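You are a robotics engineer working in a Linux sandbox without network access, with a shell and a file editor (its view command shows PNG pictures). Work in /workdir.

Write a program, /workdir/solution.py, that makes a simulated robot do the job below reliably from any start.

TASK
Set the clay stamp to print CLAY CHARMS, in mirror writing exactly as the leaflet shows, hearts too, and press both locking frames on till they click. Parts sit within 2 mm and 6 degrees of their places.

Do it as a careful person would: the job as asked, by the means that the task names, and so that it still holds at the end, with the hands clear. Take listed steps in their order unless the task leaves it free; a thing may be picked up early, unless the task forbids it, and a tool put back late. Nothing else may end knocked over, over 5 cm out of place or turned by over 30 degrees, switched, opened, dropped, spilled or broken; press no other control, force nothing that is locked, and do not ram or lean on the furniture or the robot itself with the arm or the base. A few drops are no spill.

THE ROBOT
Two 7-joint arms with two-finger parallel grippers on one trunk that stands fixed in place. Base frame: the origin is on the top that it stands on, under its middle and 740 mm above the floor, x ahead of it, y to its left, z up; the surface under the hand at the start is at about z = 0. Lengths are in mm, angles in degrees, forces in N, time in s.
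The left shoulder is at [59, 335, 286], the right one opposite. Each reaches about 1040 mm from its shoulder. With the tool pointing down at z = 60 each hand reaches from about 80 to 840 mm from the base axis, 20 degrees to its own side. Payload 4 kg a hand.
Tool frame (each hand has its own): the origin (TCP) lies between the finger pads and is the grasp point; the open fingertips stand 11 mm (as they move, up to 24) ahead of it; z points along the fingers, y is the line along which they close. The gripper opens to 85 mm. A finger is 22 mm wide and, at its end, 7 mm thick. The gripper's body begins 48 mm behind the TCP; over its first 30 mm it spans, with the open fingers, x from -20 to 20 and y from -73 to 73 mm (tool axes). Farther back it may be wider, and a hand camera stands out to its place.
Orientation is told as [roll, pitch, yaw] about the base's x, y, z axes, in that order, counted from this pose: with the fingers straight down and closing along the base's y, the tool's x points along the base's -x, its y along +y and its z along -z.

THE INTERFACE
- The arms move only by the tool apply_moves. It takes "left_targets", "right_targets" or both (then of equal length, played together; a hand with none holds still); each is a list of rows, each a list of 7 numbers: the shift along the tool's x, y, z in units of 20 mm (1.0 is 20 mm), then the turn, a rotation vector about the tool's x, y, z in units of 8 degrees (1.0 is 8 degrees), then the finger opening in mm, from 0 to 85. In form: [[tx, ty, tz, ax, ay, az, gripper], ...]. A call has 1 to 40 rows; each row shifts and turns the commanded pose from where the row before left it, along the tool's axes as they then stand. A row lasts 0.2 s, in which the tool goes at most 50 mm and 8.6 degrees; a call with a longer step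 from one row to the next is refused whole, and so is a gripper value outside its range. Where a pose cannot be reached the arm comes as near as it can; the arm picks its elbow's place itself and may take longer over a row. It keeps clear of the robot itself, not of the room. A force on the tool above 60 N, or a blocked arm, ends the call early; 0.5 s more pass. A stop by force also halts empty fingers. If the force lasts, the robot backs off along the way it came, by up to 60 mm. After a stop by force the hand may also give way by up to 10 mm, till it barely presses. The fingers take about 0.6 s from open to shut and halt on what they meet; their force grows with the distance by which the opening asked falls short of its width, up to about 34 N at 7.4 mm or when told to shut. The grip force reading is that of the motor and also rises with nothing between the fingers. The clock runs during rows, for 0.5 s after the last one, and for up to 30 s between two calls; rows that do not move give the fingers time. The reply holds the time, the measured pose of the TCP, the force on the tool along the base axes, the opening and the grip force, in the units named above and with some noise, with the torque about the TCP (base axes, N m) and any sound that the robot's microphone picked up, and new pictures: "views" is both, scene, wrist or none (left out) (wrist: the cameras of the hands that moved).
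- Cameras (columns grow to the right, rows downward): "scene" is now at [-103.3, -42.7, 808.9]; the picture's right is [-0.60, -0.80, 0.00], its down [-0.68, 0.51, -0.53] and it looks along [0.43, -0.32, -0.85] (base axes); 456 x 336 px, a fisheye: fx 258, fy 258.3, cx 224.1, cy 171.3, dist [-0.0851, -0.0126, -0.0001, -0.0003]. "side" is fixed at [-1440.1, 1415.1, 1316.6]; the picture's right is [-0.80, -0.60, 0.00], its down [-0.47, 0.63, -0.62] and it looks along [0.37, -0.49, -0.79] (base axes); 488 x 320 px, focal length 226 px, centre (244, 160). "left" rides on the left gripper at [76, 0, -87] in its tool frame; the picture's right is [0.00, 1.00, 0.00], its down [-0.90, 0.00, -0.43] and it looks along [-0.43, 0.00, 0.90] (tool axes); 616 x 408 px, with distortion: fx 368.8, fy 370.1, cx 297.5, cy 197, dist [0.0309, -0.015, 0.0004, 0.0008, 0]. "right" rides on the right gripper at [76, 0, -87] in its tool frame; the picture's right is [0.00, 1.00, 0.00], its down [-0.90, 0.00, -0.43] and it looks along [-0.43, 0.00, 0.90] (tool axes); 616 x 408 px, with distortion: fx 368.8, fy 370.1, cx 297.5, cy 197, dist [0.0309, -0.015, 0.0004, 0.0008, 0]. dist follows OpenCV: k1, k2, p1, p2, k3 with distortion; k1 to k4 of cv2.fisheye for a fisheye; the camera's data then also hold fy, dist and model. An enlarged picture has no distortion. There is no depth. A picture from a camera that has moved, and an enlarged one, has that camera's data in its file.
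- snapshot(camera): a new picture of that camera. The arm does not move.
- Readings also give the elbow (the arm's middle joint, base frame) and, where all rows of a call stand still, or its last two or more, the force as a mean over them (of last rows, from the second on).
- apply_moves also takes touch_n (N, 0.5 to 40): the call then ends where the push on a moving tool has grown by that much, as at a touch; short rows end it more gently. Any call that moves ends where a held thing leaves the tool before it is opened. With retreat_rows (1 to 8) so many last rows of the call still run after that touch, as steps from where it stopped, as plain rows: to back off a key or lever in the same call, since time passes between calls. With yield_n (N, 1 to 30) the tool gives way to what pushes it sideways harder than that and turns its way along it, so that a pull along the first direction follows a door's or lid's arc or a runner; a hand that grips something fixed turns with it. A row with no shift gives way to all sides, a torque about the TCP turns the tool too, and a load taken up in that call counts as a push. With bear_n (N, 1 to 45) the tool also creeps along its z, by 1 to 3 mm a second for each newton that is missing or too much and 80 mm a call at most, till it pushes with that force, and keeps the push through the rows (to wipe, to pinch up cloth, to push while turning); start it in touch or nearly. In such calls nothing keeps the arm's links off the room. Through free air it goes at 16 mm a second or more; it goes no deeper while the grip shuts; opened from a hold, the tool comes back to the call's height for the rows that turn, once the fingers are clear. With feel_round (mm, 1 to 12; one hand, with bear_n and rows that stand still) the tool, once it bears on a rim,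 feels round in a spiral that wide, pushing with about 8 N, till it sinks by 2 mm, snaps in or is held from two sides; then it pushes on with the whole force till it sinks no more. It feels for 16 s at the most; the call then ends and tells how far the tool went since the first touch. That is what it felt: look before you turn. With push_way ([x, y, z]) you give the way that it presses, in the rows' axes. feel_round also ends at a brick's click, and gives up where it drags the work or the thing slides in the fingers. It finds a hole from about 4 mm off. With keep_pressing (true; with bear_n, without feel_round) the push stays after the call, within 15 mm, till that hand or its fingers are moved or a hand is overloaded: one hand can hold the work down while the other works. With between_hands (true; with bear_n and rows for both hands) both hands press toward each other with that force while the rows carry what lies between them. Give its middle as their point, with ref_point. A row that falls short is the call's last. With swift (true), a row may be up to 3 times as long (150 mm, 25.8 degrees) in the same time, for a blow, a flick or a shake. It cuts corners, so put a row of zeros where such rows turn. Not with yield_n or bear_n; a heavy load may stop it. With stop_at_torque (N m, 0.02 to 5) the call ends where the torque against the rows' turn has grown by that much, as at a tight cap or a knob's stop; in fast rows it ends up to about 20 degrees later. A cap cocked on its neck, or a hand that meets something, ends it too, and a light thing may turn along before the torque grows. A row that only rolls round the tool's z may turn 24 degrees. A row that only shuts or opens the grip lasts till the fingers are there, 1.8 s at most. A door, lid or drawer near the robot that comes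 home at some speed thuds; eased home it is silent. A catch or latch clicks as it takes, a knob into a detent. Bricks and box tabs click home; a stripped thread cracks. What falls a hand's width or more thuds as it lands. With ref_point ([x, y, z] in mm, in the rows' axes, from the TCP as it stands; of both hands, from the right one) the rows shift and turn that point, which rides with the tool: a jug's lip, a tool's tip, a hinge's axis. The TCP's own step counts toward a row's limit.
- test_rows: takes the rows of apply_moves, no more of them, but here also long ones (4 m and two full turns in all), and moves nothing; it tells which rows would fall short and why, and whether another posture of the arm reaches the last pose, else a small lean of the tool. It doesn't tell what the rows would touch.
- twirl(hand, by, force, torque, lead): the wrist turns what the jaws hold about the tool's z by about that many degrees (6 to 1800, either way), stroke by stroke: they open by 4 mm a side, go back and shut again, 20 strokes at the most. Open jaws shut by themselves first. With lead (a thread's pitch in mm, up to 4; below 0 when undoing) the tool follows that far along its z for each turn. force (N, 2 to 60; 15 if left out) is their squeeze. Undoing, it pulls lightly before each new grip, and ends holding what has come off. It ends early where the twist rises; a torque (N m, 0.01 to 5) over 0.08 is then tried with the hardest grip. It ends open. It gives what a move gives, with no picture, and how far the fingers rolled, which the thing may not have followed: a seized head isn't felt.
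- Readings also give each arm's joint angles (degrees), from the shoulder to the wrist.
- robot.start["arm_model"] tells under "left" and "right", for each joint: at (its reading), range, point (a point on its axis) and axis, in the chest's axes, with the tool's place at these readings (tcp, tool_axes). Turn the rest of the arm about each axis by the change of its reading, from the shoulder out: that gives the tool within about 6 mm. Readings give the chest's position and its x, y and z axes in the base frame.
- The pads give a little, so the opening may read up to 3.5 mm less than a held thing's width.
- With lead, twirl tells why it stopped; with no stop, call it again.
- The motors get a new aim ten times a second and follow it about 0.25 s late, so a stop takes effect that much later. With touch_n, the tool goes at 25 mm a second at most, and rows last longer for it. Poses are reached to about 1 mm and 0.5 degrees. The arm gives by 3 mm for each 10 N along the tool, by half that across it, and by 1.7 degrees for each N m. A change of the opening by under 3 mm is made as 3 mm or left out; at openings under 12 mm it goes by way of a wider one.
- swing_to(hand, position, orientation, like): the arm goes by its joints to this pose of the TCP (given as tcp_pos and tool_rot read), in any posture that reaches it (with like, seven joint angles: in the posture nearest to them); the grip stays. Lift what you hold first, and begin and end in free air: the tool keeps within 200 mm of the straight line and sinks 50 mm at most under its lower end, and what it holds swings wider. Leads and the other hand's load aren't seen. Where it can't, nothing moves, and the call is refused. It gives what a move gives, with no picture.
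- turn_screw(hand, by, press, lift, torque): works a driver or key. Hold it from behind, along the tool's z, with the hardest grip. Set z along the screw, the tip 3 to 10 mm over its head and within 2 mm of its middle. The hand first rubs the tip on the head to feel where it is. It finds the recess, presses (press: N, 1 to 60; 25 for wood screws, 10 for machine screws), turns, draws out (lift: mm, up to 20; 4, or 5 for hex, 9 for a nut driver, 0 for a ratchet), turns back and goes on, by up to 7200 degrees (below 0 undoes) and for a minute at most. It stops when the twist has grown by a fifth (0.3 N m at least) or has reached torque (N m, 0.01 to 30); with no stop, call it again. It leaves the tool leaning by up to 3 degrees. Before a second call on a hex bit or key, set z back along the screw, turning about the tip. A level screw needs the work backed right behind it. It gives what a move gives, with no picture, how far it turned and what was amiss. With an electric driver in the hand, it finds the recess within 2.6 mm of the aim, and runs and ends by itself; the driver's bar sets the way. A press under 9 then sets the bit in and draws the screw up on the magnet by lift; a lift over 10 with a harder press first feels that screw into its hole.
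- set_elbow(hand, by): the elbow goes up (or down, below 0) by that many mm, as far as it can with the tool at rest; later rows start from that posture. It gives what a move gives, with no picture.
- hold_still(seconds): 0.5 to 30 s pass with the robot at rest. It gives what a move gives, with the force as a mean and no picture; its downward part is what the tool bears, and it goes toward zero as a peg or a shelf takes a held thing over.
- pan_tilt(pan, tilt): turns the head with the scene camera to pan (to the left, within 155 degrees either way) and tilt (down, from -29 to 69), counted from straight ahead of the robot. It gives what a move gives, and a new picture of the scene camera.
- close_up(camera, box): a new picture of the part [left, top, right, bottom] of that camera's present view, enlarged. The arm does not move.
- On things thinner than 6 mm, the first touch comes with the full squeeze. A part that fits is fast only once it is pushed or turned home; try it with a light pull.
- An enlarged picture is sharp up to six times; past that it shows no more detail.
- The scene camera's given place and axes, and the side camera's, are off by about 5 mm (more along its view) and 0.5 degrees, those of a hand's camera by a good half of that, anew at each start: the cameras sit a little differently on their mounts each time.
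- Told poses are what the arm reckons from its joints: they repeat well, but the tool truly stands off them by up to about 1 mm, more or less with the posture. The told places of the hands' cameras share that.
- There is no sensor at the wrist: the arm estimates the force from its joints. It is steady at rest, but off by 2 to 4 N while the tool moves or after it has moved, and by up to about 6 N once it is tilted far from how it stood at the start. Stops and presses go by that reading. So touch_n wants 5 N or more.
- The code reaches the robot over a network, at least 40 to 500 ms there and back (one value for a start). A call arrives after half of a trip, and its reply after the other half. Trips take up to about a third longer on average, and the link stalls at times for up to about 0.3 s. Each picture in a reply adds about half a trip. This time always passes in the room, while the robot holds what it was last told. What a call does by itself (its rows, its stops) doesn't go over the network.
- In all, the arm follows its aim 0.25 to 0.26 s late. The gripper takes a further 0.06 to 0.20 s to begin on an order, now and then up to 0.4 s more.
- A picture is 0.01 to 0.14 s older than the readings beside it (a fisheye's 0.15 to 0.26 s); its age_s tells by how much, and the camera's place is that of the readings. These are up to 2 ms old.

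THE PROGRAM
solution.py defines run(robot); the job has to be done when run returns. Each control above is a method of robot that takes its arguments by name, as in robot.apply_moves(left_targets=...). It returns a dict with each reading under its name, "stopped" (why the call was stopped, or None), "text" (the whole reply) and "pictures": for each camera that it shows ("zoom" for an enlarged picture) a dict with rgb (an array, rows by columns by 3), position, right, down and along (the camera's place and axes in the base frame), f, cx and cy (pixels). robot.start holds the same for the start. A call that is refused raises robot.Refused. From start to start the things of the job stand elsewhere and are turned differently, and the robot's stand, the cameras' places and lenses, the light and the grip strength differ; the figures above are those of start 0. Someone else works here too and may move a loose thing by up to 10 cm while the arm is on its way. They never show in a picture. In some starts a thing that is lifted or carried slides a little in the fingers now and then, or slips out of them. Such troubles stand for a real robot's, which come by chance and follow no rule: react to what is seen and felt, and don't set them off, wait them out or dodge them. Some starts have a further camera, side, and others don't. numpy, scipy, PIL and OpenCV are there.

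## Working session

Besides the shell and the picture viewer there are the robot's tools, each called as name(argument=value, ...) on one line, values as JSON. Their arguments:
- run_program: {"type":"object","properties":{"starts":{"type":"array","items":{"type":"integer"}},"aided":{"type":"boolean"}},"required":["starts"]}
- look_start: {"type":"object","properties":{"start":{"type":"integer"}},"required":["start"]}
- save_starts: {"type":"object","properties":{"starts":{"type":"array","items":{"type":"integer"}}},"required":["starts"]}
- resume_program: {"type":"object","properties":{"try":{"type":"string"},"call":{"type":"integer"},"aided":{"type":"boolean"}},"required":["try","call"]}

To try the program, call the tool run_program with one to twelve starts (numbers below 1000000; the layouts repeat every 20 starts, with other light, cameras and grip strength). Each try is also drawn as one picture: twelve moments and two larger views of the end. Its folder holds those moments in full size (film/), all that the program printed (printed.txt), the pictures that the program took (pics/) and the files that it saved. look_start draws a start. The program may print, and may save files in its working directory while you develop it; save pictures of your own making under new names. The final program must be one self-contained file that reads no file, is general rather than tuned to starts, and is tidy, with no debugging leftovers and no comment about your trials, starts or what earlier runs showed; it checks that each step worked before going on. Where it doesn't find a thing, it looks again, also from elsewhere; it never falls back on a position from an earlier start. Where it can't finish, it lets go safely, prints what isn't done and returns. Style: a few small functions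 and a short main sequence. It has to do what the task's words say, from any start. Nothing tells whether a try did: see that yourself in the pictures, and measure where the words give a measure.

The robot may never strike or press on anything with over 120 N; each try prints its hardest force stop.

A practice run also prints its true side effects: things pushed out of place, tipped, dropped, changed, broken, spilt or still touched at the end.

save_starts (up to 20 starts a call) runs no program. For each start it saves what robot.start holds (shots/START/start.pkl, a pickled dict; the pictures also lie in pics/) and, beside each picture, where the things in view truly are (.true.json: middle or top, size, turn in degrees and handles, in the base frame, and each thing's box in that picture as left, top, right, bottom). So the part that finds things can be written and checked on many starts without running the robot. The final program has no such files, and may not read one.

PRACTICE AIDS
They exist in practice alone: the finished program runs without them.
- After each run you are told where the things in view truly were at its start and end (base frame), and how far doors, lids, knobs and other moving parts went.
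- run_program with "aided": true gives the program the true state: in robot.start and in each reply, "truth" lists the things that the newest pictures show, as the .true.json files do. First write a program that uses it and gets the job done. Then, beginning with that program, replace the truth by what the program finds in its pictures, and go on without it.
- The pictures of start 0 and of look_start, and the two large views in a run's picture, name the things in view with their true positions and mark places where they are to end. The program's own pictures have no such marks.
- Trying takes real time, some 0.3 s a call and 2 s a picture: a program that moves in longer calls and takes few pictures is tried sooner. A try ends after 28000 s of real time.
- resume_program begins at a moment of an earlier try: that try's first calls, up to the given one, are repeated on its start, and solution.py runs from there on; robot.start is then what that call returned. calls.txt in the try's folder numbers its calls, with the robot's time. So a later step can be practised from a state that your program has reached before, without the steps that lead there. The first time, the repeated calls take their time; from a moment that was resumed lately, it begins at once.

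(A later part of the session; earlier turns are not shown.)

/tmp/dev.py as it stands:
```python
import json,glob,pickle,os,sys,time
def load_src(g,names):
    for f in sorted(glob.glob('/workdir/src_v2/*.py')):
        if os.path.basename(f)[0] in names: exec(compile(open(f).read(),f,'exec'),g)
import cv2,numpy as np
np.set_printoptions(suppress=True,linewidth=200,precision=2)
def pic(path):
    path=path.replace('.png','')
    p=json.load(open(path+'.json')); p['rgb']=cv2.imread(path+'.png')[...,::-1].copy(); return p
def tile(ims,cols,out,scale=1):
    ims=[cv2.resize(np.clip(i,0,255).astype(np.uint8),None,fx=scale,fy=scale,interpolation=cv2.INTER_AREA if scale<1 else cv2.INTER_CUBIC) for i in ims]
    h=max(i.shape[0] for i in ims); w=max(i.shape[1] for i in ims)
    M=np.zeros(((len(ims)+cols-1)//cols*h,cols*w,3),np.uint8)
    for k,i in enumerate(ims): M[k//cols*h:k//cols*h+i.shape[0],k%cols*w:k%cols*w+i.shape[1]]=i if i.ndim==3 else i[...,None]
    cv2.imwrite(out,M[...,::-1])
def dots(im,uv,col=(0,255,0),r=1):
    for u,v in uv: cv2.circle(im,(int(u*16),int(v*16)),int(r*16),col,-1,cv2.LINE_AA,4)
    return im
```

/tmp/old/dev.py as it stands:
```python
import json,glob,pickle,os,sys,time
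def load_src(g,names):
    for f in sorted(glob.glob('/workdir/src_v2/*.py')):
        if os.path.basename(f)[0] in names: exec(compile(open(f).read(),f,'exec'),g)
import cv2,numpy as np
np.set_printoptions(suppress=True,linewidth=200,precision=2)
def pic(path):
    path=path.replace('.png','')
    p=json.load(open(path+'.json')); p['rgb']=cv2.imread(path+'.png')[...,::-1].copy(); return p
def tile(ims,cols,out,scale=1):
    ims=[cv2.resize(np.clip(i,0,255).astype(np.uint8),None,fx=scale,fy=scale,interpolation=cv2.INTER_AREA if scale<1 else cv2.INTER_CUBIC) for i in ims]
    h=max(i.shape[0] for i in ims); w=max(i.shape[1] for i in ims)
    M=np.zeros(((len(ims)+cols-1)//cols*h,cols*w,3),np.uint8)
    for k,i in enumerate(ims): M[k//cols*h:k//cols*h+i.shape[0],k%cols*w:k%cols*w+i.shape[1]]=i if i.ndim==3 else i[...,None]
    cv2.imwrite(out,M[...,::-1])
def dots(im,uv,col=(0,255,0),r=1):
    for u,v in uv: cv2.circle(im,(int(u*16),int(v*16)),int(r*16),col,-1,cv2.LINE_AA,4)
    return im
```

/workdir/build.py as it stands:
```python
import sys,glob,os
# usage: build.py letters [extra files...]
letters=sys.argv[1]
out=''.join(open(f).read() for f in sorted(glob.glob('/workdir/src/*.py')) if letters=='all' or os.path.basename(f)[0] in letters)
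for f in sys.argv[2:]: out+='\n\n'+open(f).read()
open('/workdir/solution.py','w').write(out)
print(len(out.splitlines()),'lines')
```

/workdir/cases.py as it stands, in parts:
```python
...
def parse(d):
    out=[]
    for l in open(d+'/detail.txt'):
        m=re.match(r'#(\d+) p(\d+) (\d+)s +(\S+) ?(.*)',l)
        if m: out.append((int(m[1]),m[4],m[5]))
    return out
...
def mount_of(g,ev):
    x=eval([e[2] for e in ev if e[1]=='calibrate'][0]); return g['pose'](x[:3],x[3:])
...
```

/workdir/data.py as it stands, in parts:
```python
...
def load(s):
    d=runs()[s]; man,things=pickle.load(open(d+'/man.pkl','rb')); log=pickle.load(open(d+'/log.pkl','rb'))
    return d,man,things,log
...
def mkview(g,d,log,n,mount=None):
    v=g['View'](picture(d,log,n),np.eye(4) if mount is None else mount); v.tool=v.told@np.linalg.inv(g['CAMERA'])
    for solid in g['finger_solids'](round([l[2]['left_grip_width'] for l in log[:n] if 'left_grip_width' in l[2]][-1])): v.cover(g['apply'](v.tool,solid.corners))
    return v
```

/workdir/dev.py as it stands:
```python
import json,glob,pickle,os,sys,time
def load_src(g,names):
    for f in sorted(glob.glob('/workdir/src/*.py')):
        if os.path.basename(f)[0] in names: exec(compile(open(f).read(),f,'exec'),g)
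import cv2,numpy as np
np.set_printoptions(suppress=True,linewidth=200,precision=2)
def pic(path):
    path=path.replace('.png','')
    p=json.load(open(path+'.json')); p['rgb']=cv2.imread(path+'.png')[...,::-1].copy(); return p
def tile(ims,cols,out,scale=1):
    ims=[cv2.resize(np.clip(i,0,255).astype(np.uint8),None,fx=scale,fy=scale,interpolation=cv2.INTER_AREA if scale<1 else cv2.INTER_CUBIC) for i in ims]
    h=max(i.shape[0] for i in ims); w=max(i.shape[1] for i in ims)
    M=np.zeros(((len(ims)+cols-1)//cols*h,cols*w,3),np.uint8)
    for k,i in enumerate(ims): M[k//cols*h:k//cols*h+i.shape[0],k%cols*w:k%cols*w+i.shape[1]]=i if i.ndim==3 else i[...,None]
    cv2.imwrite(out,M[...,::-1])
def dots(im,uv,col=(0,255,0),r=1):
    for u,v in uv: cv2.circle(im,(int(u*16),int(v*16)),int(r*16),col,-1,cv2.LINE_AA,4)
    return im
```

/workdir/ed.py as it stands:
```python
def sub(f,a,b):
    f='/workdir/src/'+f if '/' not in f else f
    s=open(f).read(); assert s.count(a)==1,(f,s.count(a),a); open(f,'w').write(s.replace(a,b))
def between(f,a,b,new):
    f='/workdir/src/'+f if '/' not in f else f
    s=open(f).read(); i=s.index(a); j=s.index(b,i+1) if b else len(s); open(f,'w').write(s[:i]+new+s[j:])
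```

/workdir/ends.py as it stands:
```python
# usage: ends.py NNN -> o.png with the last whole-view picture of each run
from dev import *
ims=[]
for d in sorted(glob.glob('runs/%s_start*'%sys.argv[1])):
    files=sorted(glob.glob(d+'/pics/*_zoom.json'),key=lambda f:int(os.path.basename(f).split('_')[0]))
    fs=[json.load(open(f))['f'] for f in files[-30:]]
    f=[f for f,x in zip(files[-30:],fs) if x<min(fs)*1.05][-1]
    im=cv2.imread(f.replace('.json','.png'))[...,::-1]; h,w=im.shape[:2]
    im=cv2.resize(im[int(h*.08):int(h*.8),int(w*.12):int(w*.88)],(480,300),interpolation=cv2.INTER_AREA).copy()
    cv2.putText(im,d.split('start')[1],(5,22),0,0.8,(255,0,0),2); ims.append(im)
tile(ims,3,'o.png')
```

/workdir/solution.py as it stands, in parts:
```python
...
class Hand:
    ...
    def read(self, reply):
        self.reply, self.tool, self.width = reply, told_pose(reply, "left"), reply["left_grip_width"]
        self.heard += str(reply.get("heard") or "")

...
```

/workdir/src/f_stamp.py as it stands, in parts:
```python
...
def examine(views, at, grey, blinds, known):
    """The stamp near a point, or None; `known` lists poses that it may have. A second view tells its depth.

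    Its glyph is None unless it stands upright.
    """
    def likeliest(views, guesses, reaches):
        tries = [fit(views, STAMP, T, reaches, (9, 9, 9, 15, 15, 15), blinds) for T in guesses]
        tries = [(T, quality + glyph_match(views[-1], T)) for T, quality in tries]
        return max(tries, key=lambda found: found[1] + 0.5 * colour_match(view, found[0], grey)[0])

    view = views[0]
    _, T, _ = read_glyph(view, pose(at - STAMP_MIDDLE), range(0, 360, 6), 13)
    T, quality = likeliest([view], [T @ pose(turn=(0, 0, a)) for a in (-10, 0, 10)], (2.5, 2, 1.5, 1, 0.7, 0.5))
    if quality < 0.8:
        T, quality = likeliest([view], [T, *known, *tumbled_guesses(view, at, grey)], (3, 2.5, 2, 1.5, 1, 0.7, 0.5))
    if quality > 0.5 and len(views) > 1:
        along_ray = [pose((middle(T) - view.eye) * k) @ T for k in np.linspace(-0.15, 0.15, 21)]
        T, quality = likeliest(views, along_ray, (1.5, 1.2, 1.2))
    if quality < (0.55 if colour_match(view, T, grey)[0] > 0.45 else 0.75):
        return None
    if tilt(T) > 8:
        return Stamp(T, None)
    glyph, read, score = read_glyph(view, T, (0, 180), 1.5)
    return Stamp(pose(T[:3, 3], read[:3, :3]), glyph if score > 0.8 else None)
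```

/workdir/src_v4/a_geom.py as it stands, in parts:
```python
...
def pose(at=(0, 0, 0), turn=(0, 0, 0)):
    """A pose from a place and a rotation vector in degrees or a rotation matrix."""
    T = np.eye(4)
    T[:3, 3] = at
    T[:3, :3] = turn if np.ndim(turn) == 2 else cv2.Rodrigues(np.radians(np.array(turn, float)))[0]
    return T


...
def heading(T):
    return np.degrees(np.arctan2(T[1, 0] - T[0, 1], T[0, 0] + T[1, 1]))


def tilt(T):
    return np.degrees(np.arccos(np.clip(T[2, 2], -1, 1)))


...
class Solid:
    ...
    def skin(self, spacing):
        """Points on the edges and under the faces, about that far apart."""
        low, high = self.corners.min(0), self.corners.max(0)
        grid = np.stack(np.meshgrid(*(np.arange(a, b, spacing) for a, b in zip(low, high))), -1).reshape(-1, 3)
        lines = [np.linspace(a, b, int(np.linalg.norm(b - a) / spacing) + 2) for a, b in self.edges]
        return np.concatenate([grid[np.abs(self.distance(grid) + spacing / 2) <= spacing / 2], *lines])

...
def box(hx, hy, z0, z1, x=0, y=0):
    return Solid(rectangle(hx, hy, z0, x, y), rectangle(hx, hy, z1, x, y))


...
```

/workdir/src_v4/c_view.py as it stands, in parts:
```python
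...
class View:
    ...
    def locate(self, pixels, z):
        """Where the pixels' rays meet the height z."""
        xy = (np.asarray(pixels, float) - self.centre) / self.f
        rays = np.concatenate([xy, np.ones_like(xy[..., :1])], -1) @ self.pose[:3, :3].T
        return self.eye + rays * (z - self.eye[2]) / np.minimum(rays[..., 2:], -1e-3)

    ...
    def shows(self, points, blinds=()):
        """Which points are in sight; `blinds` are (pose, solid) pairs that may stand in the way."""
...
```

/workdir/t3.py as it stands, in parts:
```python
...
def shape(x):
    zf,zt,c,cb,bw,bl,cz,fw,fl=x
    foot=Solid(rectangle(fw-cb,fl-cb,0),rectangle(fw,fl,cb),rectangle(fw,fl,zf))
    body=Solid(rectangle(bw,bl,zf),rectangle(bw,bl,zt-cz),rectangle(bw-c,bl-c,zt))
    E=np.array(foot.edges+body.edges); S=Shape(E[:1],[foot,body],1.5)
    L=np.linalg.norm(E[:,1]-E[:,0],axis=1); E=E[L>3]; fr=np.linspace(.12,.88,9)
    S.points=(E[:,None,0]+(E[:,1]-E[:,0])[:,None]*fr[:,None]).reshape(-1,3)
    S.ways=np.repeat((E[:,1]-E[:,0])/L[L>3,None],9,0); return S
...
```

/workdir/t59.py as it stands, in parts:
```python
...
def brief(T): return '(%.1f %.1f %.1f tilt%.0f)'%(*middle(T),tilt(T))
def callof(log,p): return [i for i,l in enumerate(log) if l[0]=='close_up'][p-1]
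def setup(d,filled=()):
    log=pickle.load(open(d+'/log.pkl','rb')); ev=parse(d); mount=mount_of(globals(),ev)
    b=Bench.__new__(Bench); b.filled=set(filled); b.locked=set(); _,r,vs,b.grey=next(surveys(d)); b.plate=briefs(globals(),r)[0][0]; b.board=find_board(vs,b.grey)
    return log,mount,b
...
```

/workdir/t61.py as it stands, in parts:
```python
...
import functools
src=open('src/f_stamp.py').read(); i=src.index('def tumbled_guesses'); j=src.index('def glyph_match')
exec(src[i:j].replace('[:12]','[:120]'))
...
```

View /workdir/o.png

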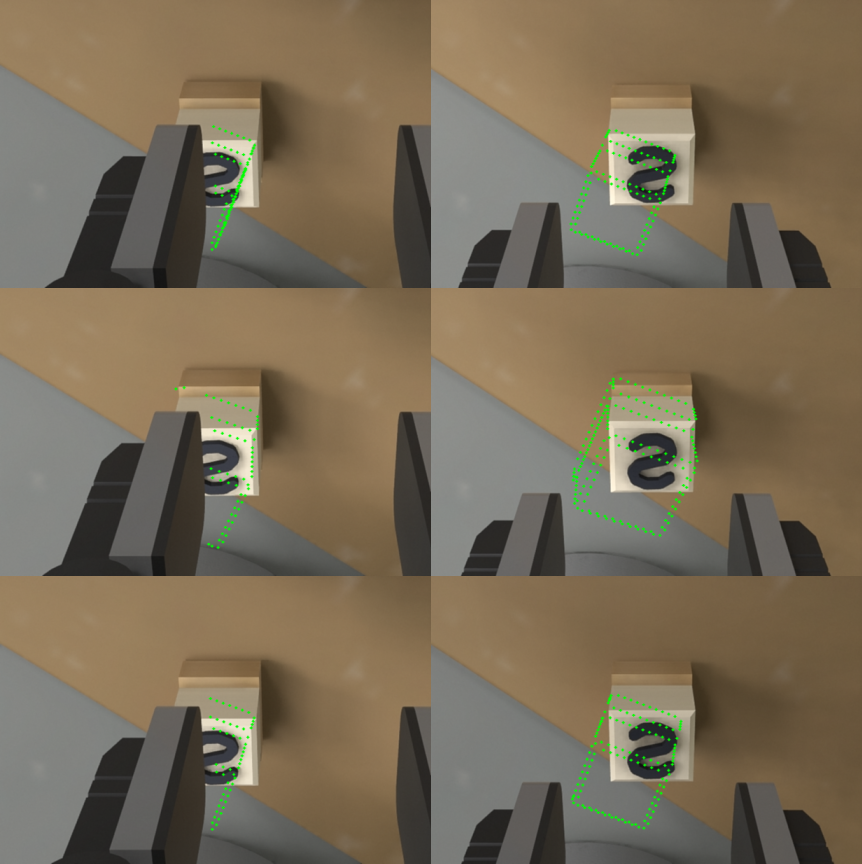

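```bash
cd /workdir && python - <<'E'
from ed import *
sub('f_stamp.py','''    view = views[0]
    _, T, _ =''','''    view = max(views, key=lambda view: view.shows(at + box(13, 13, -13, 13).skin(8)).sum())
    _, T, _ =''')
E
cat > t68.py <<'E'
from t59 import *
import re
# every two-view sighting of some runs: which view is used, and does the result agree with the logged one
for d in sys.argv[1:]:
    log=pickle.load(open(d+'/log.pkl','rb')); ev=parse(d); mount=mount_of(globals(),ev)
    cl=[i for i,l in enumerate(log) if l[0]=='close_up']; out=[]
    for n,w,r in ev:
        if w=='examine' and r.startswith('2'):
            idx=[i for i in cl if i<=n][-2:]; views=[mkview(globals(),d,log,i,mount) for i in idx]
            m=re.search(r'\((-?[\d.]+) (-?[\d.]+) (-?[\d.]+) h(-?[\d.]+) t([\d.]+)',r)
            if not m: continue
            at=np.array(m.groups()[:3],float)+(0,0,14 if float(m.group(5))<30 else 0)
            s=[v.shows(at + box(13, 13, -13, 13).skin(8)).mean() for v in views]
            out.append('%.2f/%.2f'%tuple(s) if s[0]<1 else '.')
    print(d,' '.join(out))
E
OMP_NUM_THREADS=1 python t68.py runs/030_start16{0,1,2,3,4,7,9} runs/029_start1{12,57}
cat > t67.py <<'E'
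from t59 import *
d='runs/030_start169'; log,mount,b=setup(d); ims=[]
for ps in ((62,63),(70,71),(88,89),(125,126)):
    views=[mkview(globals(),d,log,callof(log,p),mount) for p in ps]; at=np.array([93.5,47,23.])
    st=b.examine(views,at); print(ps,st and (st.glyph,brief(st.pose),heading(st.pose)))
E
OMP_NUM_THREADS=1 python t67.py
```

```text
[(0, 232), (30, 1), (45, 1), (90, 4), (101, 5)]
runs/030_start160 . . . . 0.93/1.00 . . . . . . . . . . . .
runs/030_start161 . . . . . . . . . . . . . . .
runs/030_start162 . . . . . . . . . . . . . .
runs/030_start163 . . . . . . . . . . . . . . .
runs/030_start164 . . . . . . . . . . . . . .
runs/030_start167 . . . . . . . . . . . . . . . . . . .
runs/030_start169 . . . . . . . 0.57/0.98 . . . . . . . .
runs/029_start112 . . . . . . . 0.93/1.00 . 0.97/0.98 0.98/1.00 . . . . . . . .
runs/029_start157 . . . . . . . . . . . . . . . . 0.98/0.98 0.98/0.98 . . . . . .
[(0, 232), (30, 1), (45, 1), (90, 4), (101, 5)]
(62, 63) ('S', '(93.4 44.9 23.0 tilt0)', np.float64(-53.34587872193336))
(70, 71) ('S', '(93.4 45.2 23.0 tilt0)', np.float64(-53.48831971732103))
(88, 89) ('S', '(93.6 44.9 23.0 tilt0)', np.float64(-53.005812281388316))
(125, 126) ('S', '(93.1 45.6 23.0 tilt0)', np.float64(-54.430418218060865))
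```

```bash
cd /workdir && cat > t69.py <<'E'
from t59 import *
import re
for d in sys.argv[1:]:
    log,mount,b=setup(d); ev=parse(d)
    cl=[i for i,l in enumerate(log) if l[0]=='close_up']
    for n,w,r in ev:
        if w=='examine' and r.startswith('2'):
            idx=[i for i in cl if i<=n][-2:]; views=[mkview(globals(),d,log,i,mount) for i in idx]
            m=re.search(r'\((-?[\d.]+) (-?[\d.]+) (-?[\d.]+) h(-?[\d.]+) t([\d.]+)',r)
            if not m: continue
            x=np.array(m.groups(),float); at=x[:3]+(0,0,14) if x[4]<30 else views[0].locate(np.array(views[0].rgb.shape[1::-1])/2,20)
            s=[v.shows(at + box(13, 13, -13, 13).skin(8)).mean() for v in views]
            if s[1]>s[0]:
                st=b.examine(views,at); print(d[5:],n,r,'|',st and (st.glyph,st.pose[:3,3].round(1),round(heading(st.pose),1),round(tilt(st.pose),1)))
E
OMP_NUM_THREADS=1 python t69.py runs/030_start1* runs/029_start1{12,57,13,19}
```

```text
[(0, 232), (30, 1), (45, 1), (90, 4), (101, 5)]
030_start160 138 2 ('L', '(122.2 -9.2 9.0 h156.2 t0.0)') q0.85 | ('L', array([122.2,  -9.3,   9. ]), np.float64(156.2), np.float64(0.0))
030_start169 359 2 (None, '(83.9 56.9 15.9 h-171.9 t91.0)') q0.72 | ('S', array([93.1, 45.6,  9. ]), np.float64(-54.4), np.float64(0.0))
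029_start112 214 2 ('S', '(104.2 -19.1 9.0 h167.5 t0.0)') q0.88 | ('S', array([104.2, -19.1,   9. ]), np.float64(167.5), np.float64(0.0))
```

```bash
cd /workdir && for s in 162 165 170; do echo == $s; grep -B4 -A7 'grip missed' runs/030_start$s/detail.txt | cut -c1-230; done
```

```text
== 162
#435 p122 775s fit_plate [-0.5  0.5  0.1 -0.1] q0.84
#435 p122 775s survey plate (471.1 -41.5 9.0 h-180.0 t0.0) stamps T(251,-101) E(691,-100) frames ['(482.6 -44.4 27.1 h0.1 t0.7)'] leaflet [ 646. -212.]
#439 p124 787s examine_frame (482.1 -31.4 37.7 h0.5 t39.4) q0.79
#439 p124 787s plan_frame None (482.1 -31.4 37.7 h0.5 t39.4) direct=False cost 1.6 open 18 lean 24 -> (475.0 65.0 9.0 h0.0 t0.0)
#443 p124 799s TROUBLE in take the grip missed
#454 p128 814s fit_plate [ 0.2 -0.1 -0.   0. ] q0.84
#455 p129 814s examine 1 None q0.28
#455 p129 814s survey plate (470.9 -41.4 9.0 h-180.0 t0.0) stamps T(251,-101) E(691,-100) frames ['(483.9 -35.6 26.6 h0.2 t2.0)'] leaflet [ 646. -212.]
#459 p131 837s examine_frame (482.0 -32.3 38.2 h0.1 t33.2) q0.85
#459 p131 837s plan_frame None (482.0 -32.3 38.2 h0.1 t33.2) direct=False cost 1.0 open 18 lean 33 -> (475.0 65.0 9.0 h0.0 t0.0)
#465 p131 852s take True width 5.6 force [0.4, 2.1, -2.5]
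#470 p131 863s lower True off [ 0.7 -0.   0.7 -0.  -0.   0.2] force [-0.8, 0.6, 3.6]
== 165
#67 p29 153s seated True q0.78
#67 p29 153s plan_stamp (0, 1) Y direct=False cost 0.9 open 32 lean 30 -> (625.0 185.0 0.0 h30.0 t0.0)
#72 p31 160s examine 2 ('Y', '(811.4 -89.2 9.0 h44.9 t0.0)') q0.84
#72 p31 160s plan_stamp (0, 1) Y direct=False cost 0.8 open 32 lean 30 -> (625.0 185.0 0.0 h30.0 t0.0)
#76 p31 167s TROUBLE in take the grip missed
#86 p35 180s fit_plate [-0.4  1.3  0.   0.1] q0.62
#89 p36 193s examine 1 ('Y', '(775.2 -135.7 9.0 h40.4 t0.0)') q0.76
#89 p36 193s survey plate (474.5 -37.7 9.0 h-178.6 t0.0) stamps T(256,-102) C(186,-123) L(185,41) *(190,-28) S(281,115) C(298,-158) R(453,120) A(624,-2) M(678,74) A(662,-44) H(816,50) E(696,-92) Y(775,-136) frames ['(473.6 72.9 8.
#89 p36 193s plan_stamp (0, 1) Y direct=False cost 0.9 open 32 lean 30 -> (330.0 -85.0 9.0 h60.0 t0.0)
#94 p38 200s examine 2 ('Y', '(774.8 -135.4 9.0 h40.5 t0.0)') q0.82
#94 p38 200s plan_stamp (0, 1) Y direct=False cost 0.8 open 32 lean 30 -> (330.0 -85.0 9.0 h60.0 t0.0)
#98 p38 207s take True width 20.1 force [0.5, -0.7, -0.7]
== 170
#397 p106 623s seated True q0.88
#397 p106 623s inspect (set(), set())
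#402 p108 632s examine_frame (482.6 -157.0 9.7 h-13.3 t0.7) q0.87
#402 p108 632s plan_frame 0 (482.6 -157.0 9.7 h-13.3 t0.7) direct=True cost 0.1 open 44 lean 1 -> (469.4 -65.5 27.0 h-0.2 t0.0)
#406 p108 642s TROUBLE in take the grip missed
#418 p112 657s fit_plate [ 0.7 -0.5  0.2  0.1] q0.95
#419 p113 657s examine 1 None q0.28
#419 p113 657s survey plate (468.8 -39.1 9.2 h179.9 t0.0) stamps T(249,-99) E(689,-99) frames ['(468.7 70.9 9.1 h-0.2 t0.8)', '(504.0 -142.3 8.9 h-13.7 t1.1)'] leaflet [ 614. -202.]
#422 p114 680s fit_plate [-0.5  0.4 -0.1 -0.1] q0.77
#423 p115 680s seated True q0.85
#424 p116 680s seated True q0.86
#425 p117 680s seated True q0.90
```

```bash
cd /workdir && python ends.py 030 && ls -la o.png
```

```text
-rw-r--r-- 1 agent agent 2210212 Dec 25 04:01 o.png
```

View /workdir/o.png

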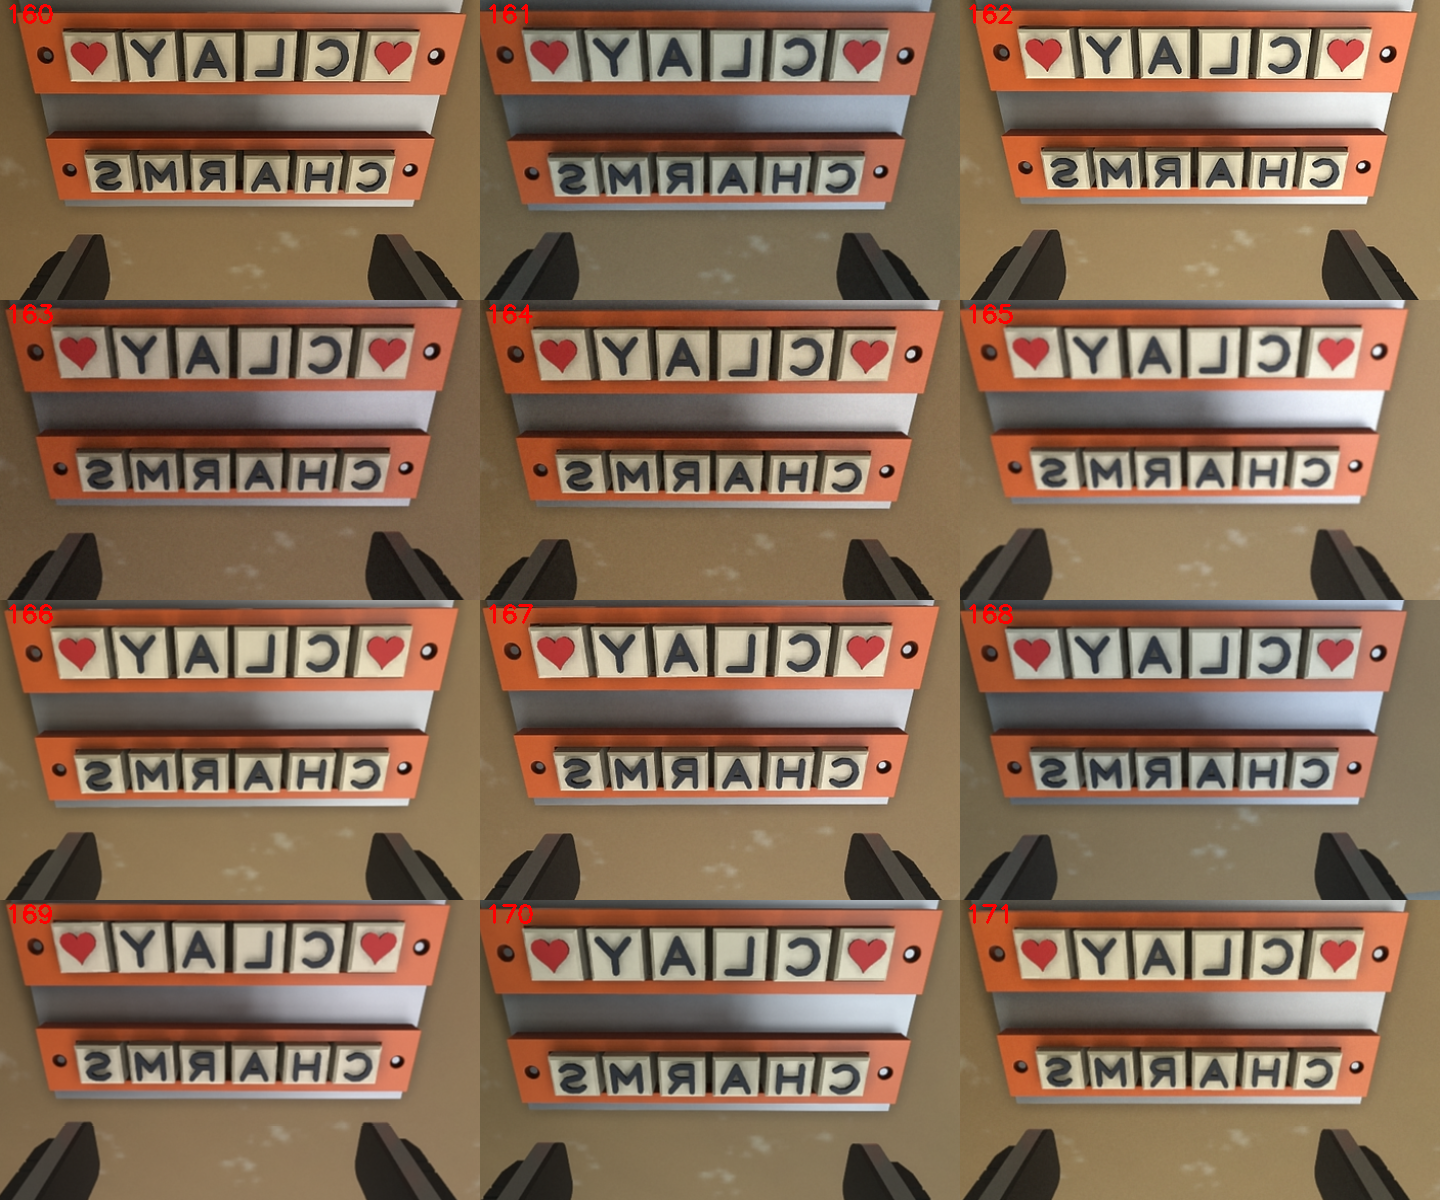

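```bash
cd /workdir && python build.py all exp/rec.py && python -c "import ast;ast.parse(open('solution.py').read())"
```

```text
1528 lines
```

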